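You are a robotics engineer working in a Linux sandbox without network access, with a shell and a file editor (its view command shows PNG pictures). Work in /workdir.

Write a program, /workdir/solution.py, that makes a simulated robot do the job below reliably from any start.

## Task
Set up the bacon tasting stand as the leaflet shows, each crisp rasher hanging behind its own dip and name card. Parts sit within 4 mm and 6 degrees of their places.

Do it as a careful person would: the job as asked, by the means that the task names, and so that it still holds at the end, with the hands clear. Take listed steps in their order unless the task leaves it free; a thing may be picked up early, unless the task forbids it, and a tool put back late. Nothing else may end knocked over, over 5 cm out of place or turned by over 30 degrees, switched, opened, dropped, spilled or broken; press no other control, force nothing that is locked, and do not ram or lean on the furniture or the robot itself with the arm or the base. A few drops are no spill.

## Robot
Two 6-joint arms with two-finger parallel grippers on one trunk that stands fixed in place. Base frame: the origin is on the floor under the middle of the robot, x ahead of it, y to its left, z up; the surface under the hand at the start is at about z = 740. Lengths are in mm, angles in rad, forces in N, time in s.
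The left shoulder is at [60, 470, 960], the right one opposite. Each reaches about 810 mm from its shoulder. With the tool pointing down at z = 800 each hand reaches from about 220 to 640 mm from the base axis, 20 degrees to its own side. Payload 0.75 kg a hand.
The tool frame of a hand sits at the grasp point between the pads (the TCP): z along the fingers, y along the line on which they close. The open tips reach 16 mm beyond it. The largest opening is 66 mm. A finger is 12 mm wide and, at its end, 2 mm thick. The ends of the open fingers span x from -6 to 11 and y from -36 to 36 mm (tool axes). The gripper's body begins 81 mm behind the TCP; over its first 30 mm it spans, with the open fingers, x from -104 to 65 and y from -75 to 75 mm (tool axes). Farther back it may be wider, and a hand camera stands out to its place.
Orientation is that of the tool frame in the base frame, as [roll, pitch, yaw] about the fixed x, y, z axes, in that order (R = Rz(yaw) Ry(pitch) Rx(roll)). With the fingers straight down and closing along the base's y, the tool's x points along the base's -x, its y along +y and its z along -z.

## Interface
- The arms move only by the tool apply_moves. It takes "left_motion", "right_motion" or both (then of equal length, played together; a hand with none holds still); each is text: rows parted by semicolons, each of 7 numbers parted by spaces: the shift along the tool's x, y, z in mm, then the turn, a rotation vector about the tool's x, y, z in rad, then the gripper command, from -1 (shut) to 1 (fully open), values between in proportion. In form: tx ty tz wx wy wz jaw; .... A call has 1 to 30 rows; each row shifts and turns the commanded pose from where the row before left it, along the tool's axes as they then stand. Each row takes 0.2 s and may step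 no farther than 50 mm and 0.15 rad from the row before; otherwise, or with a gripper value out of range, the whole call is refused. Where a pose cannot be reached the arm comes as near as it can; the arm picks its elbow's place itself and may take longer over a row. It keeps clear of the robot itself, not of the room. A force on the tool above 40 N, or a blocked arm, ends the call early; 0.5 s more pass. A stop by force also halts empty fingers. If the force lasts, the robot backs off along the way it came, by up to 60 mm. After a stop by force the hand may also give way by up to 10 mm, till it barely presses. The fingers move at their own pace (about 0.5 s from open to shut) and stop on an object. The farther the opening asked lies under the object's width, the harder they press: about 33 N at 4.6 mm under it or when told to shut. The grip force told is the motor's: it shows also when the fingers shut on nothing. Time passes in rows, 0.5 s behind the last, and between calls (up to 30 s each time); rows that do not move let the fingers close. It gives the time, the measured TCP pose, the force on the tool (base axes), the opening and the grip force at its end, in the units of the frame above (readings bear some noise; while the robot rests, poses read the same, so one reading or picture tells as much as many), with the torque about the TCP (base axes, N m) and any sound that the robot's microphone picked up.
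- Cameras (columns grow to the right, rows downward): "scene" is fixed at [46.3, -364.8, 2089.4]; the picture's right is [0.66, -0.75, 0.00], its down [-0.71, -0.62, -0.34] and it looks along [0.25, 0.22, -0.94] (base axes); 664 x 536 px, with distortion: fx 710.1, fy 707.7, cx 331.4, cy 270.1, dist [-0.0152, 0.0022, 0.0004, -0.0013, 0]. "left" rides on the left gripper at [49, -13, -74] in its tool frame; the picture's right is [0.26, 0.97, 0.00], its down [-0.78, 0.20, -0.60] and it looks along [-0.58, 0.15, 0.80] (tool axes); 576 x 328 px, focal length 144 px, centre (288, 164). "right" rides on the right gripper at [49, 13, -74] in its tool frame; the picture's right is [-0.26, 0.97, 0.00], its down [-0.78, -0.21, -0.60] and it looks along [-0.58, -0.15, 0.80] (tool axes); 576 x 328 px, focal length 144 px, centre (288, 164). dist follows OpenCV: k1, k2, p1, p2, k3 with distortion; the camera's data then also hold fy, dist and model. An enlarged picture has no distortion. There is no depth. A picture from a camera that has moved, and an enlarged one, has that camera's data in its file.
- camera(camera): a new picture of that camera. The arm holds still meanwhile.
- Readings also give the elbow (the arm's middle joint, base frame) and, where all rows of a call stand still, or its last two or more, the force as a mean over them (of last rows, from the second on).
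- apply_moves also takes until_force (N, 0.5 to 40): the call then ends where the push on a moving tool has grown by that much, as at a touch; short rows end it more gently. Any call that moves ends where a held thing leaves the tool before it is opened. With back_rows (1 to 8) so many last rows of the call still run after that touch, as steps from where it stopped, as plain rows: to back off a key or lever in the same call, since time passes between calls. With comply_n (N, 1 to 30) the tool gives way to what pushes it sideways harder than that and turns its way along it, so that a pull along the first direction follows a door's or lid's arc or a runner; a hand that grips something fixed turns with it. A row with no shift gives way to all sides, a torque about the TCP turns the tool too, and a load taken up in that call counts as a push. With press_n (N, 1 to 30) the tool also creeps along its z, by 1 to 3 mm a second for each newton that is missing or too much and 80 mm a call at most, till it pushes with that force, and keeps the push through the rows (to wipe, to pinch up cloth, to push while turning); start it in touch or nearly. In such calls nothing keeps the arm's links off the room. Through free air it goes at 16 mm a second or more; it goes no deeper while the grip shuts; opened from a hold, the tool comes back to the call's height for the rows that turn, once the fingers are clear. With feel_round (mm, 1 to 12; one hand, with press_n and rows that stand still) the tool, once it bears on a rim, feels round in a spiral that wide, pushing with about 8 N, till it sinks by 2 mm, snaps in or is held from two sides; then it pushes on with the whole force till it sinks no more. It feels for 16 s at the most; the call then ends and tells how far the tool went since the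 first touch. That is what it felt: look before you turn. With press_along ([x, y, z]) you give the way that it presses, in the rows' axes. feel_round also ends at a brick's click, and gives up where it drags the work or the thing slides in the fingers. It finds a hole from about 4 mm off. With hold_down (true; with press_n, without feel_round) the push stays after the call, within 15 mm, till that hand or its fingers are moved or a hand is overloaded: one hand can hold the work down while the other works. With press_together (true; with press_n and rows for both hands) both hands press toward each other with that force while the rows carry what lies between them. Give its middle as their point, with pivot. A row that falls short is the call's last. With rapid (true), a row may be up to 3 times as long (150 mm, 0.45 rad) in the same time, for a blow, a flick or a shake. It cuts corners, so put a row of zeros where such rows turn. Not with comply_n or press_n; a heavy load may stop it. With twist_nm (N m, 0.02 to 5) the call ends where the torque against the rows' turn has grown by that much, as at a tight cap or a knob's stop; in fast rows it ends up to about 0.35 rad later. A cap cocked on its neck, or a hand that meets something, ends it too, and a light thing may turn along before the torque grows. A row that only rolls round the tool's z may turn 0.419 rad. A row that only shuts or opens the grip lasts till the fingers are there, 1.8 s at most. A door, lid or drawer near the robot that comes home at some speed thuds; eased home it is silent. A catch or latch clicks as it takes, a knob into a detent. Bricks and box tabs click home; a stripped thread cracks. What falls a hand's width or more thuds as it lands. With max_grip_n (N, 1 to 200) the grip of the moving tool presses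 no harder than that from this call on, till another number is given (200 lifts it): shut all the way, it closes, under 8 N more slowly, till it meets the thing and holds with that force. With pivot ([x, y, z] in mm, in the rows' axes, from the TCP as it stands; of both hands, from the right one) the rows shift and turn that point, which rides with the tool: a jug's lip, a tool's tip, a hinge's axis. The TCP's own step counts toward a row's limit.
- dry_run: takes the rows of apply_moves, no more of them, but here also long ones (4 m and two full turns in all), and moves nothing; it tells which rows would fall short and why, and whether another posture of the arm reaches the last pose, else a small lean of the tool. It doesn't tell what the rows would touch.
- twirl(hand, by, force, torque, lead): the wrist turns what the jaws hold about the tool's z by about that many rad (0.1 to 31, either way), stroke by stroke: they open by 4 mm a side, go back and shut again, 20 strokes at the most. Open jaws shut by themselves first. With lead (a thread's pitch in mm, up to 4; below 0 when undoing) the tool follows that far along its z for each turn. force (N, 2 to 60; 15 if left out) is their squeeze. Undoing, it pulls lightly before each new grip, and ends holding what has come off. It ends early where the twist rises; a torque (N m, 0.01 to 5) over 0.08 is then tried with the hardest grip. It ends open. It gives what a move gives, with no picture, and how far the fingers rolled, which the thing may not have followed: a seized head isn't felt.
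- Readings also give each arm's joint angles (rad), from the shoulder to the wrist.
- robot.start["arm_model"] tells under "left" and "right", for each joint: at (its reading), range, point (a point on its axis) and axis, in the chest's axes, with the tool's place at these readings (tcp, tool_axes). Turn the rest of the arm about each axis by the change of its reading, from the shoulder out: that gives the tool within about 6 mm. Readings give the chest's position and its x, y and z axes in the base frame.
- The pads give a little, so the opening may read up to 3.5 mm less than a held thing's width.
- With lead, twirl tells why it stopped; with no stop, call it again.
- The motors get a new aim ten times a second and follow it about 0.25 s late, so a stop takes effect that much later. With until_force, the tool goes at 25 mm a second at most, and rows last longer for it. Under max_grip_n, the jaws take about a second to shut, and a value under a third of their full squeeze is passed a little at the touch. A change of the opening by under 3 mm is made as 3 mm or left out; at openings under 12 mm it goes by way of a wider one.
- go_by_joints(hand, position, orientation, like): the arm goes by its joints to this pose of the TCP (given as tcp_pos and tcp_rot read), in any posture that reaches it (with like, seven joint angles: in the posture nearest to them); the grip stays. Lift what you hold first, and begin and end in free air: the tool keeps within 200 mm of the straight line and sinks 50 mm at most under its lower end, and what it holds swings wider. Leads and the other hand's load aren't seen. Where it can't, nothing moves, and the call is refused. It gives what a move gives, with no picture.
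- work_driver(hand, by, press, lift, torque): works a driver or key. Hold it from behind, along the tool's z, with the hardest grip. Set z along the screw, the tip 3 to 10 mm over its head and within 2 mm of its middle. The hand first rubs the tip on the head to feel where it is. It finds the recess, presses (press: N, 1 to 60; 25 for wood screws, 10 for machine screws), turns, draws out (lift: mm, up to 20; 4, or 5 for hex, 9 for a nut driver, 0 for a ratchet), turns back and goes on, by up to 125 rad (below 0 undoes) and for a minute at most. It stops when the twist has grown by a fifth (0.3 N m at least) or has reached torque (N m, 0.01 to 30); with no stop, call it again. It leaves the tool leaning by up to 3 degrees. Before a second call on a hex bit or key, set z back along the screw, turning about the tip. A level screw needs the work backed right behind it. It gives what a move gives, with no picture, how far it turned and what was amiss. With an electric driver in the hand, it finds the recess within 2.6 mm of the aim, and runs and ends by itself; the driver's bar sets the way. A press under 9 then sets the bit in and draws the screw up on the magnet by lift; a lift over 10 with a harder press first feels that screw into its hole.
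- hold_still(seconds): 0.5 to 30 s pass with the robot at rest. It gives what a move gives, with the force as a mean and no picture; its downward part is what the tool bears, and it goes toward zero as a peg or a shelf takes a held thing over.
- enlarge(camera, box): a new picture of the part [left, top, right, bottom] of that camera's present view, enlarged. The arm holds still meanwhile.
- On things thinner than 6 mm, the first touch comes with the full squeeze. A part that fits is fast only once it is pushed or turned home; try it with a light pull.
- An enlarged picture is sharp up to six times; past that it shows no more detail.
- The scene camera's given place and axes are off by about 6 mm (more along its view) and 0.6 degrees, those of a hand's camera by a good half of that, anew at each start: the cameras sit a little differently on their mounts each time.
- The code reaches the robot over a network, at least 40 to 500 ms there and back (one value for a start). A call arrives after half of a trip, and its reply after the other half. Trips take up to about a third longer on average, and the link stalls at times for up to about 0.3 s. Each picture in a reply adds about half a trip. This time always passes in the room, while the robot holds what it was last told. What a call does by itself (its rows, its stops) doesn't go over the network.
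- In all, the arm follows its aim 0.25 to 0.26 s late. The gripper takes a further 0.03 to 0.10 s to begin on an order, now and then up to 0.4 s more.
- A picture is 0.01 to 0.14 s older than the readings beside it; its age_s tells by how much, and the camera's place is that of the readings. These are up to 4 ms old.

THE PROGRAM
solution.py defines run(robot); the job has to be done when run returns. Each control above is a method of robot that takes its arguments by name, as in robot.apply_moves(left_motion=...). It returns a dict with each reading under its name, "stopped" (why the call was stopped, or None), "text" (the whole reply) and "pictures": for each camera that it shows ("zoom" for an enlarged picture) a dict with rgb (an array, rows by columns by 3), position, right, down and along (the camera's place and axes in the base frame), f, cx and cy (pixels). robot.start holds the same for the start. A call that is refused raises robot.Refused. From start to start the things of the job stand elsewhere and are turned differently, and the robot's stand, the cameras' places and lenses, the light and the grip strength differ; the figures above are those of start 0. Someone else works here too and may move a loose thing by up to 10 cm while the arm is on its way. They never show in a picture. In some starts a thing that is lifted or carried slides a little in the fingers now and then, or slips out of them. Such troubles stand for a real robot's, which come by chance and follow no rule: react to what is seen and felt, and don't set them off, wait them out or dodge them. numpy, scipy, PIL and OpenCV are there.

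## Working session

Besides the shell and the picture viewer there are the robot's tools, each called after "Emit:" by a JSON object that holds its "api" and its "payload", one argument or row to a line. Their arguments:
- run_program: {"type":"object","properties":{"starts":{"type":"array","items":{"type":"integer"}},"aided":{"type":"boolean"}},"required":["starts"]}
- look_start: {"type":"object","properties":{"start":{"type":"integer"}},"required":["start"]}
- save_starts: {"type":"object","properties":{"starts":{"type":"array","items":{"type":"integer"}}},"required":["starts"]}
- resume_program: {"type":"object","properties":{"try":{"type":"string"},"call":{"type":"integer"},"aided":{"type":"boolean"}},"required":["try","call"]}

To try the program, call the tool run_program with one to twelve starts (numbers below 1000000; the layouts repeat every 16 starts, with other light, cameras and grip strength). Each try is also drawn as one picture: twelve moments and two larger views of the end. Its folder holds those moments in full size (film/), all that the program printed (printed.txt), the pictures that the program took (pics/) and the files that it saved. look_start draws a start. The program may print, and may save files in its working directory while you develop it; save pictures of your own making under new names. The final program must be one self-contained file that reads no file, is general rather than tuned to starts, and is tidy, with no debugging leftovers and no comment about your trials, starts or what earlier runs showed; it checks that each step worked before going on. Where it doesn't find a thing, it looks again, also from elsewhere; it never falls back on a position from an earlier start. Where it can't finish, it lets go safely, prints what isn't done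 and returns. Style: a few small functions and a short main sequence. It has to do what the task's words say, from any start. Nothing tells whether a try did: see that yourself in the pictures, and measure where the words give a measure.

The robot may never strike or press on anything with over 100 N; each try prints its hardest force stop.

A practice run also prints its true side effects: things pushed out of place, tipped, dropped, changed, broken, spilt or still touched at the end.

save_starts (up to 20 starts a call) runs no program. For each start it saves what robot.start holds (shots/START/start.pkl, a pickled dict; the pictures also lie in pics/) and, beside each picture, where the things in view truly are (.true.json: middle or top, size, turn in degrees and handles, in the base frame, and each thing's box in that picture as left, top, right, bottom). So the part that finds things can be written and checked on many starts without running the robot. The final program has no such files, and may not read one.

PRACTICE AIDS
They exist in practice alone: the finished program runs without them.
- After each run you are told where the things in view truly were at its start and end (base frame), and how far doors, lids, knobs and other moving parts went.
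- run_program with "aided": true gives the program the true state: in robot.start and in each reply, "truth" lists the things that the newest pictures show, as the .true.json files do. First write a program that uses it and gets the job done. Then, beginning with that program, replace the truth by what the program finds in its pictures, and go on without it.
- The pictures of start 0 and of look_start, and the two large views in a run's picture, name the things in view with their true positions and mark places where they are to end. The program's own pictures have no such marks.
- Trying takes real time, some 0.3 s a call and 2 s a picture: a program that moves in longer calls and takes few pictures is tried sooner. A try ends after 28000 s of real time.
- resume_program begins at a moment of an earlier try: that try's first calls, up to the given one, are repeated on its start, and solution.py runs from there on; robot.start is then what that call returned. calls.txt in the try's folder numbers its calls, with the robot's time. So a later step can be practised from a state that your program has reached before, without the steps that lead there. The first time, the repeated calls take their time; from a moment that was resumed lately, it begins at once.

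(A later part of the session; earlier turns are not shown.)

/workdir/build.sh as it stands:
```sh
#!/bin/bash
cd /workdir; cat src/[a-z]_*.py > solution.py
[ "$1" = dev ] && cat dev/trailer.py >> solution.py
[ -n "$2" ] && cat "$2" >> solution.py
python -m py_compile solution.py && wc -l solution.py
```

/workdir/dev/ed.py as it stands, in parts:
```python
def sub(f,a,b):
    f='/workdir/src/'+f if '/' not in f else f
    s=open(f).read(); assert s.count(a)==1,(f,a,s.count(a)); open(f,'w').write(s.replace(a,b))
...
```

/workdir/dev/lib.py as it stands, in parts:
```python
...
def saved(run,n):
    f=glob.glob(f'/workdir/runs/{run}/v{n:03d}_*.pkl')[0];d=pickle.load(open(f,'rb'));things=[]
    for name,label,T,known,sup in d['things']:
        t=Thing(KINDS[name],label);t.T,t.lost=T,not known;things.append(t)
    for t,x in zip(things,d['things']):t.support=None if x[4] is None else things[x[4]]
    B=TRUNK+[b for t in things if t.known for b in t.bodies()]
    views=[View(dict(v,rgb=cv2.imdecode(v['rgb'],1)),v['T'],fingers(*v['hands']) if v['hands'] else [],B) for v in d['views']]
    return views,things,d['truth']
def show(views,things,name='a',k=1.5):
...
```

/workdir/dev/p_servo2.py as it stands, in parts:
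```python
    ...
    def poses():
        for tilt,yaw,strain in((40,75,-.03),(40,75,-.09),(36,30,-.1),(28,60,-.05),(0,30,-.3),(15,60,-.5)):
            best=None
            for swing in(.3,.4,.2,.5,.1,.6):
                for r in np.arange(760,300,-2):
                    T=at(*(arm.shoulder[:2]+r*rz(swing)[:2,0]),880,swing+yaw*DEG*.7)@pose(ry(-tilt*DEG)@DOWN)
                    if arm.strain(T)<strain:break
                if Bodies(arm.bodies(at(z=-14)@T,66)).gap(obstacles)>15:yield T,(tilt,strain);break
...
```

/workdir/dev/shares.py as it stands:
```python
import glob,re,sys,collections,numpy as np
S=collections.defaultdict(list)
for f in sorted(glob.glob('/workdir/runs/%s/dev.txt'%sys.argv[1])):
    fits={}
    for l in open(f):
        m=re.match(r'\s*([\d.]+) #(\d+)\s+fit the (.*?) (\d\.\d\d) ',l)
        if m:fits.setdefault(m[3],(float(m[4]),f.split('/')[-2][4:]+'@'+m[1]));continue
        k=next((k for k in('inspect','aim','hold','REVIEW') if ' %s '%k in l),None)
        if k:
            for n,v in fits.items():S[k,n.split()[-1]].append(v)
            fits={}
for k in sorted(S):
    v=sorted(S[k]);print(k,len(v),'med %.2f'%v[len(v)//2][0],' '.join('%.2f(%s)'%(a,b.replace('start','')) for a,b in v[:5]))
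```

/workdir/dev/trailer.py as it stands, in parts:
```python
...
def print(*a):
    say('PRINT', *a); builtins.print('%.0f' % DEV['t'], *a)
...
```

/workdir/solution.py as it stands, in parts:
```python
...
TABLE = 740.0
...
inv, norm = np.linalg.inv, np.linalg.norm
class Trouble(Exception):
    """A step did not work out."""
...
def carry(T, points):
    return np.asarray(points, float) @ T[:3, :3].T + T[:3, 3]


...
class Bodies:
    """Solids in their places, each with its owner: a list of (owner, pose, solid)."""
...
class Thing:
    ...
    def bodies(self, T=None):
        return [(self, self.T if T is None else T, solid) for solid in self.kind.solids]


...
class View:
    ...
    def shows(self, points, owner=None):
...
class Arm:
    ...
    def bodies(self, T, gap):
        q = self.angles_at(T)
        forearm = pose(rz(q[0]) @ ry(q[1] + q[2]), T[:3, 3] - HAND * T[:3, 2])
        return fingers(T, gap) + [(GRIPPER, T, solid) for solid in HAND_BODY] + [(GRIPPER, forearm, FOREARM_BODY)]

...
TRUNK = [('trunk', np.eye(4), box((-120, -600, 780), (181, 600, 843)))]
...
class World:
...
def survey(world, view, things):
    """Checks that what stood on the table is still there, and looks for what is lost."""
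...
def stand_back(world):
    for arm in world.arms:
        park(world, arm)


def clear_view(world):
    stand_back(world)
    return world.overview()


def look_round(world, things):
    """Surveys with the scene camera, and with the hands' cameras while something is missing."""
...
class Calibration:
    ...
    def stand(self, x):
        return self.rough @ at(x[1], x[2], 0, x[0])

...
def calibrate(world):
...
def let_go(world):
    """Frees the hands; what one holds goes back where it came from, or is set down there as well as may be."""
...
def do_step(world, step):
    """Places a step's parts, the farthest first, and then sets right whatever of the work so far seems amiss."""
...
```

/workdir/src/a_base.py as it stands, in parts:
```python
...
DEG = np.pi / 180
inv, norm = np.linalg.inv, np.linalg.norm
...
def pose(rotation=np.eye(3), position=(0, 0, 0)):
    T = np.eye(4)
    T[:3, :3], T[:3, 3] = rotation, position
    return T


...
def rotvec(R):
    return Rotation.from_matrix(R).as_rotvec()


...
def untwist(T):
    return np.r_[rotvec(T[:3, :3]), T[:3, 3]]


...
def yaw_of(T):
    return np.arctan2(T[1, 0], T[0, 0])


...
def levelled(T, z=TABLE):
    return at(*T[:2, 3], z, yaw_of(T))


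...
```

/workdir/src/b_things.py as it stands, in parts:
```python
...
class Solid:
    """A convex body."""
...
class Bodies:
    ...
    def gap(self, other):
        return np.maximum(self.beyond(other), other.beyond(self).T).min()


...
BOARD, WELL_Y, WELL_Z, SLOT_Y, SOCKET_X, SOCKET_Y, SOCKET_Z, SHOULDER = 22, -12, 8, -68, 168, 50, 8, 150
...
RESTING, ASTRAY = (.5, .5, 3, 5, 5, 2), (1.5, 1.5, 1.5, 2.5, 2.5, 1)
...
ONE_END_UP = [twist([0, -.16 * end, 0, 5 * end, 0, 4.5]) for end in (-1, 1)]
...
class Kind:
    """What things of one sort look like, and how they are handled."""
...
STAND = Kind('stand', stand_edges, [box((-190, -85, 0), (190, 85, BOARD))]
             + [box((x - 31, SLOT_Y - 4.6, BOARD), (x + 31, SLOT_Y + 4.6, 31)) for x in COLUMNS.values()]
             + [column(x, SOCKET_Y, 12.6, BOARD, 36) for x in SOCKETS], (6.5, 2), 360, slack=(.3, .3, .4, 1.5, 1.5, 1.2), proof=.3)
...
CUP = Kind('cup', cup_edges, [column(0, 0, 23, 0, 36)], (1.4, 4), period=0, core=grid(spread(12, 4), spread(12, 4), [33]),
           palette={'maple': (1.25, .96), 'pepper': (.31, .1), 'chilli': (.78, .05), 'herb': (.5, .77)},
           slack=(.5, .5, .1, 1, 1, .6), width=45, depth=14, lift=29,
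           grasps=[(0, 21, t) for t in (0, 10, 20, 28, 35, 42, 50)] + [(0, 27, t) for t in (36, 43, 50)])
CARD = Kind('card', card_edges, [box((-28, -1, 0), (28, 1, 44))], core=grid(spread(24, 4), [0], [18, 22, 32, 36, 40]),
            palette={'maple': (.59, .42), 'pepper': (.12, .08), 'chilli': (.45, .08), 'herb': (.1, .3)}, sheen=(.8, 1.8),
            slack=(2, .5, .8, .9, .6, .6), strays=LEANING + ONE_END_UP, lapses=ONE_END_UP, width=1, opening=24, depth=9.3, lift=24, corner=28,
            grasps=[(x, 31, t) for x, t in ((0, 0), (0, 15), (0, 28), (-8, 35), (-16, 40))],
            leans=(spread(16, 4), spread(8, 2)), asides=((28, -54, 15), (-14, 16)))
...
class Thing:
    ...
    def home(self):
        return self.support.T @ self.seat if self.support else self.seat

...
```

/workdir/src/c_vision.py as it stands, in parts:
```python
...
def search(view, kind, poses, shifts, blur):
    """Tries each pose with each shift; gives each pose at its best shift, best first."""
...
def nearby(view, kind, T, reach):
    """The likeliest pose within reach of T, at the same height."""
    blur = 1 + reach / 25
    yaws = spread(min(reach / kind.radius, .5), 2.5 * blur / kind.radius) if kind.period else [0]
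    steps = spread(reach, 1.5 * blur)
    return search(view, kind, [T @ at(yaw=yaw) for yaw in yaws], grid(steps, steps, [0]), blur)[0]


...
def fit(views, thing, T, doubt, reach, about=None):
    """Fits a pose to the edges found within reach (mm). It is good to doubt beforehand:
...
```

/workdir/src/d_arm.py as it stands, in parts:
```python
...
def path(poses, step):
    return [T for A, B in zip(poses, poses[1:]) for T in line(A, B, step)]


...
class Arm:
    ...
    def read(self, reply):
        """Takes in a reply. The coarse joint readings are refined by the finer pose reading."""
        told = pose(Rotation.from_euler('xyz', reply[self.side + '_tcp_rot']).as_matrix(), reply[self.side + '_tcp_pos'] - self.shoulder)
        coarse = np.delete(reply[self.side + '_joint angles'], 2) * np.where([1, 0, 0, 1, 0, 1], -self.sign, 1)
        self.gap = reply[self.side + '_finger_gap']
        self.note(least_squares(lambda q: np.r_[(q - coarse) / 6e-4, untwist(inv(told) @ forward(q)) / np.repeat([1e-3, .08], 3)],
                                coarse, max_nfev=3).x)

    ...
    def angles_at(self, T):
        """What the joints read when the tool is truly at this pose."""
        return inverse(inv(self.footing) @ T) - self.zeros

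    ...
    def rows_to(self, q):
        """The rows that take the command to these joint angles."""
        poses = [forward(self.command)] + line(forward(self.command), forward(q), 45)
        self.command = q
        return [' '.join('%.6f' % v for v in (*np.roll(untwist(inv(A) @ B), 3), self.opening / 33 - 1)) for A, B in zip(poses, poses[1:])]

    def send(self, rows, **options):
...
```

```bash
cd /workdir/dev && cat lib.py g1.py trailer.py | cut -c1-220; ls /workdir/runs | tail -20; ls /workdir/runs/034_start24 | head -20
```

```text
# the program's parts, for offline work
import glob,time
from util import *
exec(''.join(open(f).read() for f in sorted(glob.glob('/workdir/src/[a-z]_*.py'))))
def overlay(view,thing,T,im=None,reach=2):
    im=gam(np.clip(view.rgb,0,255)) if im is None else im
    E=view.edges(thing,T)
    if len(E):
        u,_=view.normals(E,T);m,n,f=view.match(E,T,reach)
        for a,b,c in zip(u,m,f):cv2.circle(im,tuple((a*16).astype(int)),14,(0,255,0) if c and norm(a-b)<1.2 else (255,0,255),-1,cv2.LINE_AA,4)
    return im
def crop(view,thing,T,size=(400,300),reach=2,label=''):
    E=np.vstack(thing.kind.edges(carry(inv(T),view.T[:3,3])));u=view.pixels(carry(T,E[:,:3]));u=np.clip(u,0,view.rgb.shape[1::-1])
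    c=(u.min(0)+u.max(0))/2;s=min(np.array(size)/(np.ptp(u,axis=0)*1.2+20));A=np.array([[s,0,size[0]/2-s*c[0]],[0,s,size[1]/2-s*c[1]]])
    im=cv2.warpAffine(gam(np.clip(view.rgb,0,255)),A,size,flags=cv2.INTER_CUBIC);E=view.edges(thing,T)
    if len(E):
        u,_=view.normals(E,T);m,n,f=view.match(E,T,reach)
        for a,b,k in zip(u,m,f):cv2.circle(im,tuple(((a*s+A[:,2])*16).astype(int)),16,(0,255,0) if k and norm(a-b)<1.2 else (255,0,255),-1,cv2.LINE_AA,4)
    cv2.putText(im,label,(4,16),0,.5,(255,255,0),1,cv2.LINE_AA);return im
KINDS={k.name:k for k in (STAND,LEAFLET,RACK,HOLDER,BLOCK,CUP,CARD,POST,RAIL,RASHER)}
def saved(run,n):
    f=glob.glob(f'/workdir/runs/{run}/v{n:03d}_*.pkl')[0];d=pickle.load(open(f,'rb'));things=[]
    for name,label,T,known,sup in d['things']:
        t=Thing(KINDS[name],label);t.T,t.lost=T,not known;things.append(t)
    for t,x in zip(things,d['things']):t.support=None if x[4] is None else things[x[4]]
    B=TRUNK+[b for t in things if t.known for b in t.bodies()]
    views=[View(dict(v,rgb=cv2.imdecode(v['rgb'],1)),v['T'],fingers(*v['hands']) if v['hands'] else [],B) for v in d['views']]
    return views,things,d['truth']
def show(views,things,name='a',k=1.5):
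    ims=[]
    for v in views:
        im=cv2.resize(gam(np.clip(v.rgb,0,255)),None,fx=k,fy=k,interpolation=cv2.INTER_CUBIC)
        for thing in things:
            E=v.edges(thing,thing.T)
            if len(E):
                u,_=v.normals(E,thing.T);m,n,f=v.match(E,thing.T,2)
                for a,b,c in zip(u,m,f):cv2.circle(im,tuple((((a+.5)*k-.5)*16).astype(int)),16,(0,255,0) if c and norm(a-b)<1.2 else (255,0,255),-1,cv2.LINE_AA,4)
        ims.append(im)
    if name:sheet(ims,2,name)
    return ims
import sys,cv2,glob,numpy as np
from util import *
ims=[]
for spec in sys.argv[1:]:
    run,n=spec.split(':');ims.append(cv2.imread(glob.glob(f'/workdir/runs/{run}/v{int(n):03d}_*.jpg')[0])[:,:,::-1])
sheet(ims,1)


# ======== development trailer
import pickle, time, builtins, traceback, os
np.set_printoptions(precision=1, suppress=True, linewidth=200)
DEV = dict(t=0, truth={}, n=0, calls=0, log=open('dev.txt', 'w'), cpu=time.process_time(), world=None)
TRUE_NAMES = {CUP: dict(maple='mustard cup', pepper='barbecue sauce cup', chilli='ketchup cup', herb='herb dip cup'),
              CARD: {f: f + ' name card' for f in COLUMNS}, RASHER: {f: 'crisp %s rasher' % f for f in COLUMNS},
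              STAND: {'': 'walnut tasting stand'}, RAIL: {'': 'bacon rail'}}
def say(*a):
    builtins.print('%6.1f #%d' % (DEV['t'], DEV['calls']), *a, file=DEV['log'], flush=True)
def print(*a):
    say('PRINT', *a); builtins.print('%.0f' % DEV['t'], *a)
def truth_of(thing):
    c = [t for t in DEV['truth'].get('all', []) if t['name'] == TRUE_NAMES.get(thing.kind, {}).get(thing.label) or (thing.kind is POST and 'post' in t['name'])]
    if not c: return ''
    mid = carry(thing.T, (thing.kind.corners[1:].min(0) + thing.kind.corners[1:].max(0)) / 2)
    t = min(c, key=lambda t: norm(mid - t['centre']))
    return 'est-true %s yaw %.1f tilt %s' % (mid - t['centre'], (yaw_of(thing.T) / DEG - t['yaw'] + 90) % 180 - 90 if thing.kind.period else 0, t.get('tilt'))
class Spy:
    def __init__(s, robot): s.r = robot; s.start = robot.start; s.Refused = robot.Refused
    def __getattr__(s, name):
        def call(**k):
            r = getattr(s.r, name)(**k); DEV['calls'] += 1
            DEV['t'] = r.get('time_s', DEV['t'])
            if r.get('truth'): DEV['truth']['all'] = r['truth']
            odd = [l for l in r['text'].split('\n') if l.split(':')[0].split('_')[0] not in ('time', 'left', 'right', 'chest position', 'chest axes')] if name == 'apply_moves' else []
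            odd = [l[:200] for l in odd if any(w in l.lower() for w in ('sound', 'short', 'stop', 'thud', 'click', 'crack', 'slip', 'left the'))]
            odd = [l for l in odd if not l.startswith('stops so far')]
            if odd or r.get('stopped'): say('REPLY', r.get('stopped'), odd)
            return r
        return call
def dev_picture(views, things, tag):
    ims = []
    for v in views:
        im = (255 * (np.clip(v.rgb, 0, 255) / 255) ** .65).astype(np.uint8); k = 1.5 if im.shape[1] < 700 else 1
        im = cv2.resize(im, None, fx=k, fy=k, interpolation=cv2.INTER_CUBIC)
        for thing in things:
            E = v.edges(thing, thing.T)
            if len(E):
                u, _ = v.normals(E, thing.T); m, n, f = v.match(E, thing.T, 2)
                for a, b, c in zip(u, m, f): cv2.circle(im, tuple((((a + .5) * k - .5) * 16).astype(int)), 16, (0, 255, 0) if c and norm(a - b) < 1.2 else (255, 0, 255), -1, cv2.LINE_AA, 4)
        ims.append(im)
    DEV['n'] += 1; name = 'v%03d_%s' % (DEV['n'], tag.replace('the ', '').replace(' ', '_'))
    cv2.imwrite(name + '.jpg', np.hstack(ims)[:, :, ::-1], [1, 85])
    w = DEV['world']
    pickle.dump(dict(views=[dict(rgb=cv2.imencode('.png', v.raw)[1], f=v.f, cx=v.centre[0] + .5, cy=v.centre[1] + .5, T=v.T, hands=getattr(v, 'handpose', None)) for v in views],
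                     things=[(t.kind.name, t.label, t.T, t.known, w.things.index(t.support) if t.support else None) for t in w.things], truth=DEV['truth'].get('all')), open(name + '.pkl', 'wb'))
    return name
_init = View.__init__
def _view_init(s, picture, *a, **k): _init(s, picture, *a, **k); s.raw = picture['rgb']
View.__init__ = _view_init
_look = World.look
def _wlook(s, arm, *a):
    v = _look(s, arm, *a); v.handpose = (arm.tool, arm.gap); DEV['views'] = (DEV.get('views', []) + [v])[-2:]; return v
World.look = _wlook
_fit = fit
def fit(views, thing, T, doubt, reach, about=None):
    r = _fit(views, thing, T, doubt, reach, about); share, U = r.share, r.T
    if DEV.get('verbose') and DEV.get('lastfit') != (thing, tuple(doubt), DEV['calls']):
        DEV['lastfit'] = (thing, tuple(doubt), DEV['calls'])
        ref = T if about is None else about; d = inv(ref) @ U @ inv(T) @ ref
        say('     fit %s %.2f' % (thing, share), d[:3, 3], rotvec(d[:3, :3]) / DEG)
    return r
def traced(name, before=None, after=None, verbose=False):
    f = globals()[name]
    def g(*a, **k):
        if before: before(*a)
        old = DEV.get('verbose'); DEV['verbose'] = verbose or old; r = None
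        try:
            r = f(*a, **k); return r
        finally:
            DEV['verbose'] = old
            if after:
                try: after(r, *a)
                except Exception: say(traceback.format_exc())
    globals()[name] = g
def off(w, part):
    d = inv(w.stand.T @ part.goal) @ part.T; return 'off %s lean %.1f' % (d[:3, 3], lean_of(d) / DEG)
def desc(s): return '%s corner %.0f tilt %.0f lean %.0f slope %.1f cost %.1f at %s on %s' % (s.arm.side, s.corner, np.arccos(-s.grasp[2, 2]) / DEG, lean_of(s.posture) / DEG, norm(s.way[:2]) / s.way[2], s.cost, s.place[:3
traced('inspect', None, lambda r, w, arm, p, t: say('  inspect', p, dev_picture(DEV['views'], [p] + [p.support] * bool(p.support), 'inspect ' + str(p)), truth_of(p), off(w, p)), True)
def _hold_before(arm, views): DEV['held'] = arm.load
traced('check_hold', _hold_before, lambda r, arm, views: say('  hold gap %.1f' % arm.gap, truth_of(DEV['held'])), True)
def _confirm_after(r, w, views, thing, near):
    load = [a.load for a in w.arms if a.load]
    if load and thing.kind is not load[0].kind: say('  aim', truth_of(thing), dev_picture(views, load + [thing], 'aim ' + str(load[0])))
traced('confirm', None, _confirm_after, True)
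traced('insert', None, lambda r, w, s, nudge: say('  insert', r, nudge, s.arm.load and (s.arm.miss(s.tool, s.arm.held[:3, 3]), 'gap', s.arm.gap)))
def true_off(w, part):
    all = DEV['truth'].get('all', []); st = [t for t in all if 'stand' in t['name']]
    c = [t for t in all if t['name'] == TRUE_NAMES.get(part.kind, {}).get(part.label) or (part.kind is POST and 'post' in t['name'])]
    if not c or not st: return ''
    mid = (part.kind.corners[1:].min(0) + part.kind.corners[1:].max(0)) / 2; t = min(c, key=lambda t: norm(carry(part.T, mid) - t['centre']))
    R = w.stand.T[:3, :3]; posts = [np.array(t['centre']) for t in all if 'post' in t['name']]
    if len(posts) == 2 and abs(norm(posts[0] - posts[1]) - 336) < 4:
        d = posts[0] - posts[1]; d = d * np.sign(d @ R[:, 0]); R = rz(np.arctan2(d[1], d[0]))
    return 'true %s/%s' % (R.T @ (np.array(t['centre']) - st[0]['centre']) + [0, 0, 18] - carry(part.goal, mid), t['tilt'])
_zoom = World.zoom
def _wzoom(s, points):
    v = _zoom(s, points); DEV['views'] = (DEV.get('views', []) + [v])[-2:]; return v
World.zoom = _wzoom
def _review_after(r, w, parts, within):
    say('REVIEW', dev_picture(DEV['views'], parts + [w.stand], 'review'), 'amiss', [str(p) for p in r or []], 'stand', untwist(inv(w.stand.home) @ w.stand.T)[3:],
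        *['\n      %s %s %s' % (p, off(w, p), true_off(w, p)) for p in parts if p.kind in ALOFT or p.kind is parts[-1].kind or p in (r or [])])
traced('review', None, _review_after, True)
traced('adjust', lambda w, p, s: (say('ADJUST', p, off(w, p)), builtins.print('%.0f adjust' % DEV['t'], p)))
traced('take', lambda p, s: say('TAKE', p, desc(s), 'cpu %.0f' % time.process_time()))
traced('put', lambda w, p, s: say('PUT', p, desc(s)))
traced('survey', None, lambda r, w, v, things: say('SURVEY', dev_picture([v], [t for t in things if t.known], 'survey'), 'lost', [str(t) for t in things if not t.known], *['\n      %s %s' % (t, truth_of(t)) for t in thin
traced('calibrate', None, lambda r, w: say('CALIBRATED', *[(a.zeros / DEG, rotvec((inv(a.given_mount) @ a.mount)[:3, :3]) / DEG, (inv(a.given_mount) @ a.mount)[:3, 3], untwist(inv(at(*a.shoulder)) @ a.footing) / np.repea
_sighting = sighting
DEV['sight'] = []
def sighting(views, thing, T, predict):
    f = _fit(views, thing, T, *(((1, 1, 1, 5, 5, 5), 1.5) if thing is GRIPPER else (LOOSE, 4))); old = thing.T; thing.T = f.T; d = inv(old) @ f.T
    say('  cal %s %.2f' % (thing, f.share), d[:3, 3], rotvec(d[:3, :3]) / DEG, 'cam', views[0].T[:3, 3], 'f', [round(v.f) for v in views], dev_picture(views, [thing], 'cal') if DEV.get('calpics') else ''); thing.T = old
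    DEV['sight'].append((thing.kind.name, f.share, inv(views[0].T) @ f.T, f.certainty, [(a.q, a.given_mount) for a in DEV['world'].arms], views[0].T))
    return _sighting(views, thing, T, predict)
DEV['servo'] = []
_follow = Arm.follow
def _afollow(s, poses, learn=True):
    rec = dict(side=s.side, t=DEV['t'], start=s.q.copy(), want=s.angles_at(poses[-1]), play=s.play, load=str(s.load), learn=learn, n=len(poses), before=s.command)
    _follow(s, poses, learn); rec.update(q=s.q.copy(), cmd=s.command, aim=s.aim, way=s.way); DEV['servo'].append(rec)
Arm.follow = _afollow
_move = Arm.move
def _amove(s, T, *a, **k):
    try: _move(s, T, *a, **k)
    finally: say('       move z %.0f miss' % T[2, 3], s.miss(T, s.held[:3, 3] if s.load else TIP), rotvec(s.tool[:3, :3] @ T[:3, :3].T) / DEG, 'strain %.2f' % s.strain(T))
Arm.move = _amove
_winit = World.__init__
def _world_init(s, robot): _winit(s, robot); DEV['world'] = s
World.__init__ = _world_init
_run = run
def run(robot):
    try: _run(Spy(robot))
    except Exception as e: print(repr(e) if 'enough' in repr(e) else traceback.format_exc()[-700:])
    pickle.dump(dict(servo=DEV['servo'], sight=DEV['sight'], truth=DEV['truth'].get('all')), open('log.pkl', 'wb'))
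    say('END cpu %.0f' % time.process_time())
030_start2
030_start8
031_start17
031_start19
031_start20
031_start26
032_start21
032_start22
032_start23
032_start25
033_start25
033_start27
033_start28
033_start29
034_start24
034_start30
034_start31
034_start35
034_start38
034_start39
calls.txt
dev.txt
film
film.png
log.pkl
pics
printed.txt
solution.py
v001_survey.jpg
v001_survey.pkl
v002_survey.jpg
v002_survey.pkl
v003_inspect_maple_cup.jpg
v003_inspect_maple_cup.pkl
v004_inspect_maple_cup.jpg
v004_inspect_maple_cup.pkl
v005_inspect_maple_cup.jpg
v005_inspect_maple_cup.pkl
v006_aim_maple_cup.jpg
v006_aim_maple_cup.pkl
```

```bash
cd /workdir/dev && cat > t_stand.py <<'E'
from lib import *
import re
np.set_printoptions(precision=1,suppress=True)
for run in sorted(glob.glob('/workdir/runs/03[1-4]_*')):
    L=open(run+'/dev.txt').read().split('\n');run=os.path.basename(run)
    for i,l in enumerate(L):
        m=re.search(r'fit the stand (\d\.\d\d)',l)
        if m and float(m[1])<.5:
            n=next((re.search(r' v(\d\d\d)_(\w+)',x) for x in L[i:i+9] if re.search(r' v(\d\d\d)_',x)),None)
            if not n or 'review' in n[2] or 'survey' in n[2]:continue
            views,things,truth=saved(run,int(n[1]));st=things[0];home=levelled(st.T)
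            part=next(t for t in things if str(t).replace('the ','').replace(' ','_') in n[2] and t.kind is not STAND)
            about=pose(home[:3,:3],part.T[:3,3])
            o=fit(views,st,nearby(views[0],STAND,home,12),RESTING,3,about)
            d=inv(about)@o.T@inv(st.T)@about
            print(run,n[0],m[1],'-> %.2f'%o.share,d[:3,3],rotvec(d[:3,:3])/DEG,flush=True)
E
python t_stand.py 2>&1 | tail -40
```

```text
Traceback (most recent call last):
  File "/workdir/dev/t_stand.py", line 5, in <module>
    L=open(run+'/dev.txt').read().split('\n');run=os.path.basename(run)
                                                  ^^
NameError: name 'os' is not defined. Did you forget to import 'os'?
```

```bash
cd /workdir/dev && sed -i 's/^import re/import re,os/' t_stand.py && python t_stand.py 2>&1 | tail -40
```

```text
031_start17  v022_inspect_herb_card 0.48 -> 0.47 [-2.4 -8.   2.5] [-0.7  0.2 -0.2]
031_start17  v025_inspect_herb_card 0.27 -> 0.43 [ 1.9 -5.   3.5] [0.4 0.8 1.3]
031_start17  v028_inspect_chilli_card 0.29 -> 0.58 [-13.7  -9.4   5.9] [-0.3  0.1  0.2]
031_start17  v031_inspect_pepper_card 0.38 -> 0.37 [-12.1  -3.5   0.2] [ 1.  -0.9 -2.3]
031_start17  v034_inspect_maple_card 0.42 -> 0.70 [ 0. -0.  0.] [-0.  0.  0.]
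031_start19  v010_inspect_chilli_cup 0.30 -> 0.43 [-1.5 -4.9 -0.3] [ 1.8 -0.7 -1.5]
031_start19  v018_inspect_maple_cup 0.42 -> 0.62 [-1.6  3.6 -2.1] [ 0.3 -0.2 -0.2]
031_start19  v022_inspect_herb_card 0.35 -> 0.36 [ -9.2 -17.7   0.4] [ 0.2 -0.1 -3.1]
031_start19  v025_inspect_chilli_card 0.34 -> 0.45 [-14.9  -2.    1.1] [ 0.1 -1.6 -3.1]
031_start19  v031_inspect_maple_card 0.32 -> 0.76 [ 0.  -0.1  0.1] [0. 0. 0.]
031_start19  v033_inspect_chilli_card 0.35 -> 0.34 [11.5 -1.8  1.9] [0.4 0.3 4.3]
031_start19  v056_inspect_rail 0.32 -> 0.34 [17.6  9.7  2.1] [ 0.8  1.7 -2.5]
031_start19  v067_aim_pepper_rasher 0.33 -> 0.34 [-6.1  4.   1.1] [-0.2  0.1  2.6]
031_start19  v070_aim_chilli_rasher 0.34 -> 0.46 [10.4  1.3 -0.7] [-0.3  0.1  0. ]
031_start20  v021_inspect_herb_card 0.30 -> 0.32 [-11.3 -17.2  -0.3] [ 0.5  0.1 -3. ]
031_start20  v024_inspect_chilli_card 0.26 -> 0.26 [-12.4  -2.9   3.8] [-0.1  0.1 -3.1]
031_start20  v027_inspect_chilli_card 0.44 -> 0.40 [-5.5 -8.6  0.8] [-0.5 -0.4 -2.5]
031_start20  v046_aim_rail 0.47 -> 0.33 [ 5.6  1.2 -0.1] [-0.1 -0.   3. ]
031_start26  v016_aim_pepper_cup 0.38 -> 0.39 [-1.  -7.2  0.3] [-0.2 -0.2  2.4]
031_start26  v017_inspect_pepper_cup 0.40 -> 0.39 [-3.  10.5 -2.8] [-1.4 -1.  -2. ]
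031_start26  v022_inspect_herb_card 0.40 -> 0.49 [-11.5  -0.1   1.6] [-0.6 -0.1  0. ]
031_start26  v027_inspect_chilli_card 0.44 -> 0.65 [-7.5 -0.2  1.7] [-0.7 -0.2  0.1]
031_start26  v039_aim_second_post 0.48 -> 0.46 [-11.7   2.9  -3. ] [-0.2 -0.1 -0. ]
031_start26  v046_aim_rail 0.39 -> 0.38 [-11.4   4.   -0.7] [-0.7 -0.2  0.5]
031_start26  v063_inspect_pepper_rasher 0.30 -> 0.27 [-15.4  12.3  -2.9] [ 0.4 -0.1  0.7]
034_start24  v030_inspect_pepper_card 0.23 -> 0.20 [-13.3  -5.4   1.7] [0.2 0.6 0.4]
```

```bash
cd /workdir/dev && cat > t_s2.py <<'E'
from lib import *
np.set_printoptions(precision=1,suppress=True)
_,th0,_=saved('034_start24',29)
views,things,truth=saved('034_start24',30);st=things[0];home=st.T
part=next(t for t in things if t.kind is CARD and t.label=='pepper')
about=pose(home[:3,:3],part.T[:3,3])
print(untwist(inv(home)@th0[0].T)/np.repeat([DEG,1],3))
for T,sl,r in ((home,STAND.slack,3),(th0[0].T,STAND.slack,3),(home,RESTING,6),(th0[0].T,RESTING,4)):
    o=fit(views,st,T,sl,r,about);d=inv(about)@o.T@inv(home)@about
    print('%.2f'%o.share,d[:3,3],rotvec(d[:3,:3])/DEG)
print([ (t['centre'],t['yaw']) for t in truth if 'stand' in t['name']],home[:3,3],yaw_of(home)/DEG)
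_,th1,tr=saved('034_start24',21);print([ (t['centre'],t['yaw']) for t in tr if 'stand' in t['name']])
st.T=o.T;show(views,[st])
E
python t_s2.py; python shares.py '03[2-4]*' 2>&1 | tail -20; grep -h "fit the stand 0.[23]" /workdir/runs/031*/dev.txt | head -5
```

```text
[-0.   0.   0.9  0.5  3.8 -0.2]
0.22 [ 0.2  0.4 -0. ] [-0.3 -0.2 -0.3]
0.30 [0.7 3.7 0.8] [ 0.5 -0.2  1.1]
0.27 [0.1 3.5 1.9] [ 0.1 -0.4  1.2]
0.31 [0.7 3.6 0.8] [ 0.6 -0.3  1.2]
[([519.0, -165.0, 758.0], 106.0)] [ 524.1 -169.8  740. ] 104.15643492116631
[([524.0, -164.0, 758.0], 105.0)]
('REVIEW', 'cup') 328 med 0.93 0.88(21@550.9) 0.88(21@795.1) 0.88(29@1020.9) 0.88(29@1229.8) 0.88(29@1295.6)
('REVIEW', 'post') 29 med 0.69 0.57(24@1198.6) 0.58(38@1057.0) 0.58(39@1244.9) 0.64(29@1229.8) 0.65(21@998.1)
('REVIEW', 'rail') 37 med 0.91 0.65(31@1214.4) 0.67(31@1445.6) 0.70(24@1545.5) 0.72(24@1257.4) 0.72(24@1469.9)
('REVIEW', 'rasher') 84 med 0.63 0.21(21@1466.4) 0.31(23@1503.5) 0.33(21@1355.4) 0.33(21@1466.4) 0.34(23@1503.5)
('REVIEW', 'stand') 82 med 0.97 0.90(30@851.6) 0.91(24@1198.6) 0.91(24@1469.9) 0.91(35@1611.2) 0.91(35@1671.2)
('aim', 'holder') 3 med 0.80 0.78(24@856.1) 0.80(24@873.7) 0.82(24@884.8)
('aim', 'stand') 236 med 0.86 0.54(24@500.1) 0.56(30@1061.1) 0.57(30@1079.8) 0.59(25@673.7) 0.66(28@986.2)
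('hold', 'card') 69 med 0.93 0.70(24@789.8) 0.78(24@742.4) 0.79(35@870.4) 0.81(29@986.1) 0.82(24@946.5)
('hold', 'cup') 96 med 0.91 0.40(25@545.3) 0.77(35@485.9) 0.78(23@425.4) 0.78(31@282.9) 0.79(21@473.7)
('hold', 'post') 34 med 0.72 0.38(23@1108.8) 0.43(39@1061.0) 0.43(39@1077.5) 0.55(29@1129.5) 0.59(38@1021.8)
('hold', 'rasher') 50 med 0.69 0.57(25@1340.7) 0.58(24@1440.1) 0.59(21@1268.1) 0.59(38@1307.9) 0.61(23@1323.1)
('inspect', 'block') 25 med 0.95 0.62(38@1003.8) 0.85(27@845.4) 0.87(27@965.0) 0.90(24@1082.2) 0.91(39@1138.2)
('inspect', 'card') 144 med 0.87 0.12(22@849.3) 0.13(22@940.1) 0.16(22@904.5) 0.17(22@876.8) 0.53(24@989.1)
('inspect', 'cup') 177 med 0.94 0.00(27@536.2) 0.02(35@246.6) 0.26(24@599.4) 0.68(24@533.4) 0.71(28@315.0)
('inspect', 'holder') 55 med 0.75 0.43(24@989.1) 0.49(25@991.8) 0.61(21@638.2) 0.62(28@777.0) 0.62(38@797.0)
('inspect', 'post') 63 med 0.62 0.42(25@1065.2) 0.46(28@904.7) 0.48(24@1127.0) 0.48(30@863.0) 0.48(38@1003.8)
('inspect', 'rack') 48 med 0.83 0.71(23@1354.1) 0.73(25@1311.7) 0.73(39@1306.9) 0.75(30@1117.7) 0.76(21@1112.7)
('inspect', 'rail') 26 med 0.85 0.55(35@1329.2) 0.55(38@1101.8) 0.58(21@1089.2) 0.59(23@1275.4) 0.59(24@1245.7)
('inspect', 'rasher') 108 med 0.69 0.33(23@1346.3) 0.45(24@1457.8) 0.47(35@1455.9) 0.48(35@1451.6) 0.51(29@1528.6)
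('inspect', 'stand') 283 med 0.84 0.23(24@811.8) 0.53(24@521.2) 0.54(21@612.1) 0.57(30@607.2) 0.57(38@630.6)
 646.7 #278      fit the stand 0.27 [-1.1  0.2  1.7] [ 0.2 -0.3  0. ]
 704.9 #302      fit the stand 0.29 [ 1.4  2.1 -1.7] [0.7 1.2 2.3]
 744.8 #322      fit the stand 0.38 [-1.1 -1.5  4.5] [-0.1 -0.  -0.3]
 405.1 #178      fit the stand 0.30 [ 0.4 -0.3  0.8] [-0.2 -0.  -0.5]
 622.4 #276      fit the stand 0.35 [ 0.7  1.4 -0.6] [0.3 0.2 0.1]
```

View /workdir/tmp/a.png

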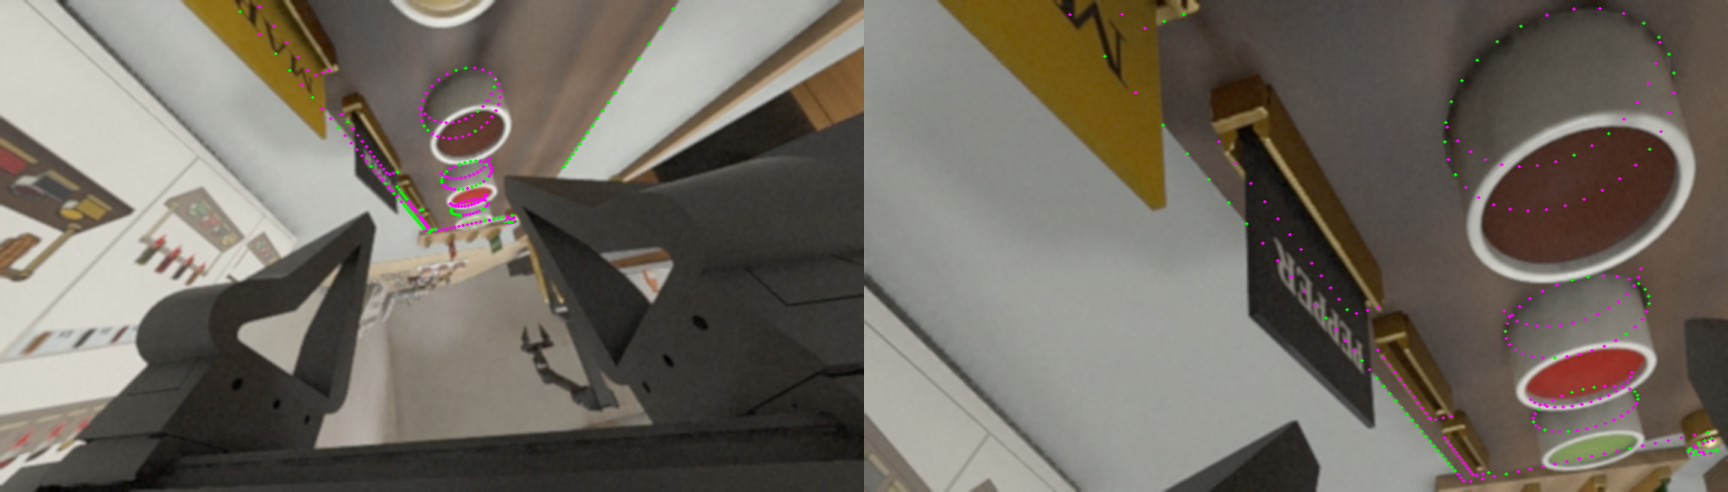

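```bash
cd /workdir/dev && cat > t_s2.py <<'E'
from lib import *
np.set_printoptions(precision=1,suppress=True)
_,th0,_=saved('034_start24',29)
views,things,truth=saved('034_start24',30);st=things[0];home=st.T
part=next(t for t in things if t.kind is CARD and t.label=='pepper')
about=pose(home[:3,:3],part.T[:3,3])
for v in views:v.bodies=Bodies(v.hands+TRUNK+[b for t in things for b in t.bodies()])
print(untwist(inv(home)@th0[0].T)/np.repeat([DEG,1],3))
for T,sl,r in ((home,STAND.slack,3),(th0[0].T,STAND.slack,3),(home,RESTING,6),(th0[0].T,RESTING,4),(home,(.3,.3,1.5,4,4,1.2),6)):
    o=fit(views,st,T,sl,r,about);d=inv(about)@o.T@inv(home)@about
    print('%.2f'%o.share,d[:3,3],rotvec(d[:3,:3])/DEG)
E
python t_s2.py; diff <(sed -n '/^def stand_edges/,/^def leaflet/p' /workdir/runs/031_start19/solution.py) <(sed -n '/^def stand_edges/,/^def leaflet/p' /workdir/solution.py); diff /workdir/runs/031_start19/solution.py /workdir/runs/032_start21/solution.py | cut -c1-200 | head -70
```

```text
[-0.   0.   0.9  0.5  3.8 -0.2]
0.23 [-0.4  0.8 -0. ] [-0.4 -0.2 -0.6]
0.39 [0.4 3.6 0.8] [0.5 0.2 1. ]
0.33 [ 1.8  3.1 -0.5] [-0.7 -0.5  0.9]
0.40 [0.4 3.6 0.8] [0.7 0.3 0.9]
0.34 [ 2.3  2.5 -1.4] [ 0.1 -0.3  1.2]
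1235c1235
<     if found.share < 0.8:
---
>     if found.share < 0.8 and thing is not world.stand:
1291c1291
<     world.shift(world.stand, fit(views, world.stand, world.stand.home, (.02, .02, .5, 2, 2, .2), 4).T)
---
>     world.rest(world.stand, None, fit(views, world.stand, world.stand.home, (.02, .02, .5, 2, 2, .2), 4).T)
```

```bash
cd /workdir/dev && cat > e99.py <<'E'
from ed import sub
sub('d_arm', "        self.aim, self.way = slack + lead, way\n", "")
sub('f_travel', '''def calibrate(world):
    calibration = Calibration''', '''def calibrate(world):
    if not world.stand.known:
        raise Trouble('the stand is not in sight')
    calibration = Calibration''')
sub('h_work', '''def run(robot):
    world = World(robot)
    try:
        survey(world, clear_view(world), world.things)
        if not world.stand.known:
            raise Trouble('the stand is not in sight')
        calibrate(world)
        look_round(world, world.things)
        for step in world.steps:
            do_step(world, step)
    except Trouble as trouble:
        print(trouble)
''', '''def get_ready(world):
    """Finds the things and calibrates the cameras and arms."""
    survey(world, clear_view(world), world.things)
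    if not world.stand.known:
        look_round(world, [world.stand])
    calibrate(world)
    look_round(world, world.things)


def withdraw(world):
    try:
        let_go(world)
        stand_back(world)
    except Trouble as trouble:
        print(trouble)


def run(robot):
    world = World(robot)
    try:
        get_ready(world)
        for step in world.steps:
            do_step(world, step)
    except (Trouble, robot.Refused) as trouble:
        print(trouble)
        withdraw(world)
''')
E
cat ed.py; PYTHONPATH=. python e99.py && sed -i 's/, aim=s.aim, way=s.way//' trailer.py && cd .. && ./build.sh && python -m pyflakes solution.py; grep -n -i -E "truth|debug|open\(|start [0-9]|trial" solution.py; awk '{ if (length>140) n++ } END {print n" long lines"}' solution.py
```

```text
def sub(f,a,b):
    f='/workdir/src/'+f if '/' not in f else f
    s=open(f).read(); assert s.count(a)==1,(f,a,s.count(a)); open(f,'w').write(s.replace(a,b))
def swap(f,a,b,new):
    f='/workdir/src/'+f
    s=open(f).read(); i=s.index(a); j=s.index(b,i) if b else len(s); open(f,'w').write(s[:i]+new+s[j:])Traceback (most recent call last):
  File "/workdir/dev/e99.py", line 2, in <module>
    sub('d_arm', "        self.aim, self.way = slack + lead, way\n", "")
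    ~~~^^^^^^^^^^^^^^^^^^^^^^^^^^^^^^^^^^^^^^^^^^^^^^^^^^^^^^^^^^^^^^^^^
  File "/workdir/dev/ed.py", line 3, in sub
    s=open(f).read(); assert s.count(a)==1,(f,a,s.count(a)); open(f,'w').write(s.replace(a,b))
      ~~~~^^^
FileNotFoundError: [Errno 2] No such file or directory: '/workdir/src/d_arm'
grep: solution.py: No such file or directory
awk: fatal: cannot open file `solution.py' for reading: No such file or directory
```

```bash
cd /workdir/dev && sed -i -E "s/sub\('(d_arm|f_travel|h_work)'/sub('\1.py'/" e99.py && PYTHONPATH=. python e99.py && sed -i 's/, aim=s.aim, way=s.way//' trailer.py && cd .. && ./build.sh && (python -m pyflakes solution.py; grep -n -i -E "truth|debug|open\(|start [0-9]|trial" solution.py; awk '{ if (length>140) n++ } END {print n" long lines"}' solution.py; tail -40 solution.py)
```

```text
1505 solution.py
3 long lines

def do_step(world, step):
    """Places a step's parts, the farthest first, and then sets right whatever of the work so far seems amiss."""
    place_all(world, sorted(step, key=lambda part: -norm(world.offset(part)[:2, 3])))
    for within in (2.4, 2.8, 3.2):
        amiss = review(world, world.parts[:world.parts.index(step[-1]) + 1], within)
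        if not amiss:
            return
        place_all(world, amiss)
    stand_back(world)


def get_ready(world):
    """Finds the things and calibrates the cameras and arms."""
    survey(world, clear_view(world), world.things)
    if not world.stand.known:
        look_round(world, [world.stand])
    calibrate(world)
    look_round(world, world.things)


def withdraw(world):
    try:
        let_go(world)
        stand_back(world)
    except Trouble as trouble:
        print(trouble)


def run(robot):
    world = World(robot)
    try:
        get_ready(world)
        for step in world.steps:
            do_step(world, step)
    except (Trouble, robot.Refused) as trouble:
        print(trouble)
        withdraw(world)
    undone = [str(part) for part in world.parts if not world.is_placed(part, 4)]
    print('not done: ' + ', '.join(undone) if undone else 'the stand is set up')
python3.13: No module named pyflakes
```

```bash
cd /workdir && awk 'length>136 {print FILENAME": "FNR": "length": "$0}' src/*.py; python - <<'E'
import ast,re,collections
s=open('solution.py').read();t=ast.parse(s)
names=collections.Counter(re.findall(r'[A-Za-z_]\w*',s))
for n in ast.walk(t):
    if isinstance(n,(ast.FunctionDef,ast.ClassDef)) and names[n.name]<2:print('unused',n.name)
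    if isinstance(n,ast.Name) and isinstance(n.ctx,ast.Store) and names[n.id]<2:print('unused',n.id)
    if isinstance(n,ast.Attribute) and isinstance(n.ctx,ast.Store) and names[n.attr]<2:print('unused attr',n.attr)
    if isinstance(n,ast.alias) and names[n.asname or n.name]<2:print('unused import',n.name)
    if isinstance(n,ast.FunctionDef):
        used={x.id for x in ast.walk(n) if isinstance(x,ast.Name) and isinstance(x.ctx,ast.Load)}
        for a in n.args.args:
            if a.arg not in used and a.arg not in('self','eye'):print('unused arg',n.name,a.arg)
        for x in ast.walk(n):
            if isinstance(x,ast.Name) and isinstance(x.ctx,ast.Store) and x.id not in used and x.id!='_':print('unused local',n.name,x.id)
print(max((n.end_lineno-n.lineno+1,n.name) for n in ast.walk(t) if isinstance(n,ast.FunctionDef)))
E
```

```text
src/b_things.py: 239: 140: LEAFLET = Kind('leaflet', leaflet_edges, [Solid([(x, y, z) for x in (-215, 215) for y, z in ((-5, 0), (145, 275), (230, 0))])], (8, 3), 360)
src/b_things.py: 251: 142:             slack=(2, .5, .8, .9, .6, .6), strays=LEANING + ONE_END_UP, lapses=ONE_END_UP, width=1, opening=24, depth=9.3, lift=24, corner=28,
src/d_arm.py: 69: 137:         told = pose(Rotation.from_euler('xyz', reply[self.side + '_tcp_rot']).as_matrix(), reply[self.side + '_tcp_pos'] - self.shoulder)
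src/d_arm.py: 108: 138:         return [' '.join('%.6f' % v for v in (*np.roll(untwist(inv(A) @ B), 3), self.opening / 33 - 1)) for A, B in zip(poses, poses[1:])]
src/e_world.py: 144: 140:     surfaces = [(None, TABLE, (190, 850), (-720, 500))] * bool(kind.sketch) + [(world.stand, BOARD, (-150, 150), (-90, 90))] * (kind is CUP)
src/e_world.py: 167: 137:         if found.share > (kind.proof + 0.07 if kind.sketch else 0.35) and all(norm((found.T - find[0].T)[:2, 3]) > 20 for find in finds):
src/f_travel.py: 98: 139:             good.append((view.shows(carry(inv(T), rim)).mean() / norm((T @ arm.mount - world.stand.T)[:3, 3]) ** 1.5, T, arm.angles_at(T)))
src/f_travel.py: 99: 146:     good = [found for found in sorted(good, key=lambda found: -found[0])[:len(good) // 3] if Bodies(arm.bodies(found[1], 66)).gap(obstacles) > 40]
src/g_plan.py: 30: 141:         """The tool's poses that lead the part in, from over the mouth. Corner first, it slides up to its end stop and is then laid level."""
unused run
unused __post_init__
unused __str__
(29, 'fit')
```

```bash
cd /workdir/dev && cat > e100.py <<'E'
from ed import sub
sub('b_things.py', """LEAFLET = Kind('leaflet', leaflet_edges, [Solid([(x, y, z) for x in (-215, 215) for y, z in ((-5, 0), (145, 275), (230, 0))])], (8, 3), 360)""",
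"""LEAFLET = Kind('leaflet', leaflet_edges, [Solid([(x, y, z) for x in (-215, 215) for y, z in ((-5, 0), (145, 275), (230, 0))])],
               (8, 3), 360)""")
sub('b_things.py', """lapses=ONE_END_UP, width=1, opening=24, depth=9.3, lift=24, corner=28,
""", """lapses=ONE_END_UP,
            width=1, opening=24, depth=9.3, lift=24, corner=28,
""")
sub('d_arm.py', """        told = pose(Rotation.from_euler('xyz', reply[self.side + '_tcp_rot']).as_matrix(), reply[self.side + '_tcp_pos'] - self.shoulder)
""", """        axes = Rotation.from_euler('xyz', reply[self.side + '_tcp_rot']).as_matrix()
        told = pose(axes, reply[self.side + '_tcp_pos'] - self.shoulder)
""")
sub('d_arm.py', """        self.command = q
        return [' '.join('%.6f' % v for v in (*np.roll(untwist(inv(A) @ B), 3), self.opening / 33 - 1)) for A, B in zip(poses, poses[1:])]
""", """        self.command, steps = q, [np.roll(untwist(inv(A) @ B), 3) for A, B in zip(poses, poses[1:])]
        return [' '.join('%.6f' % v for v in (*step, self.opening / 33 - 1)) for step in steps]
""")
sub('e_world.py', """    surfaces = [(None, TABLE, (190, 850), (-720, 500))] * bool(kind.sketch) + [(world.stand, BOARD, (-150, 150), (-90, 90))] * (kind is CUP)
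    for support, level, *spans in surfaces:
""", """    table, board = (None, TABLE, (190, 850), (-720, 500)), (world.stand, BOARD, (-150, 150), (-90, 90))
    for support, level, *spans in [table] * bool(kind.sketch) + [board] * (kind is CUP):
""")
sub('e_world.py', """        if found.share > (kind.proof + 0.07 if kind.sketch else 0.35) and all(norm((found.T - find[0].T)[:2, 3]) > 20 for find in finds):
""", """        fresh = all(norm((found.T - find[0].T)[:2, 3]) > 20 for find in finds)
        if fresh and found.share > (kind.proof + 0.07 if kind.sketch else 0.35):
""")
sub('f_travel.py', """            good.append((view.shows(carry(inv(T), rim)).mean() / norm((T @ arm.mount - world.stand.T)[:3, 3]) ** 1.5, T, arm.angles_at(T)))
    good = [found for found in sorted(good, key=lambda found: -found[0])[:len(good) // 3] if Bodies(arm.bodies(found[1], 66)).gap(obstacles) > 40]
""", """            distance = norm((T @ arm.mount - world.stand.T)[:3, 3])
            good.append((view.shows(carry(inv(T), rim)).mean() / distance ** 1.5, T, arm.angles_at(T)))
    good.sort(key=lambda found: -found[0])
    good = [found for found in good[:len(good) // 3] if Bodies(arm.bodies(found[1], 66)).gap(obstacles) > 40]
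""")
sub('g_plan.py', '''from over the mouth. Corner first, it slides up to its end stop and is then laid level."""''',
 '''from over the mouth.
        Corner first, it slides up to its end stop and is then laid level."""''')
sub('h_work.py', '''def withdraw(world):
''', '''def withdraw(world):
    """Leaves the job with the hands empty and clear."""
''')
E
PYTHONPATH=. python e100.py && cd .. && ./build.sh && cp solution.py final_a.py
```

```text
1513 solution.py
```

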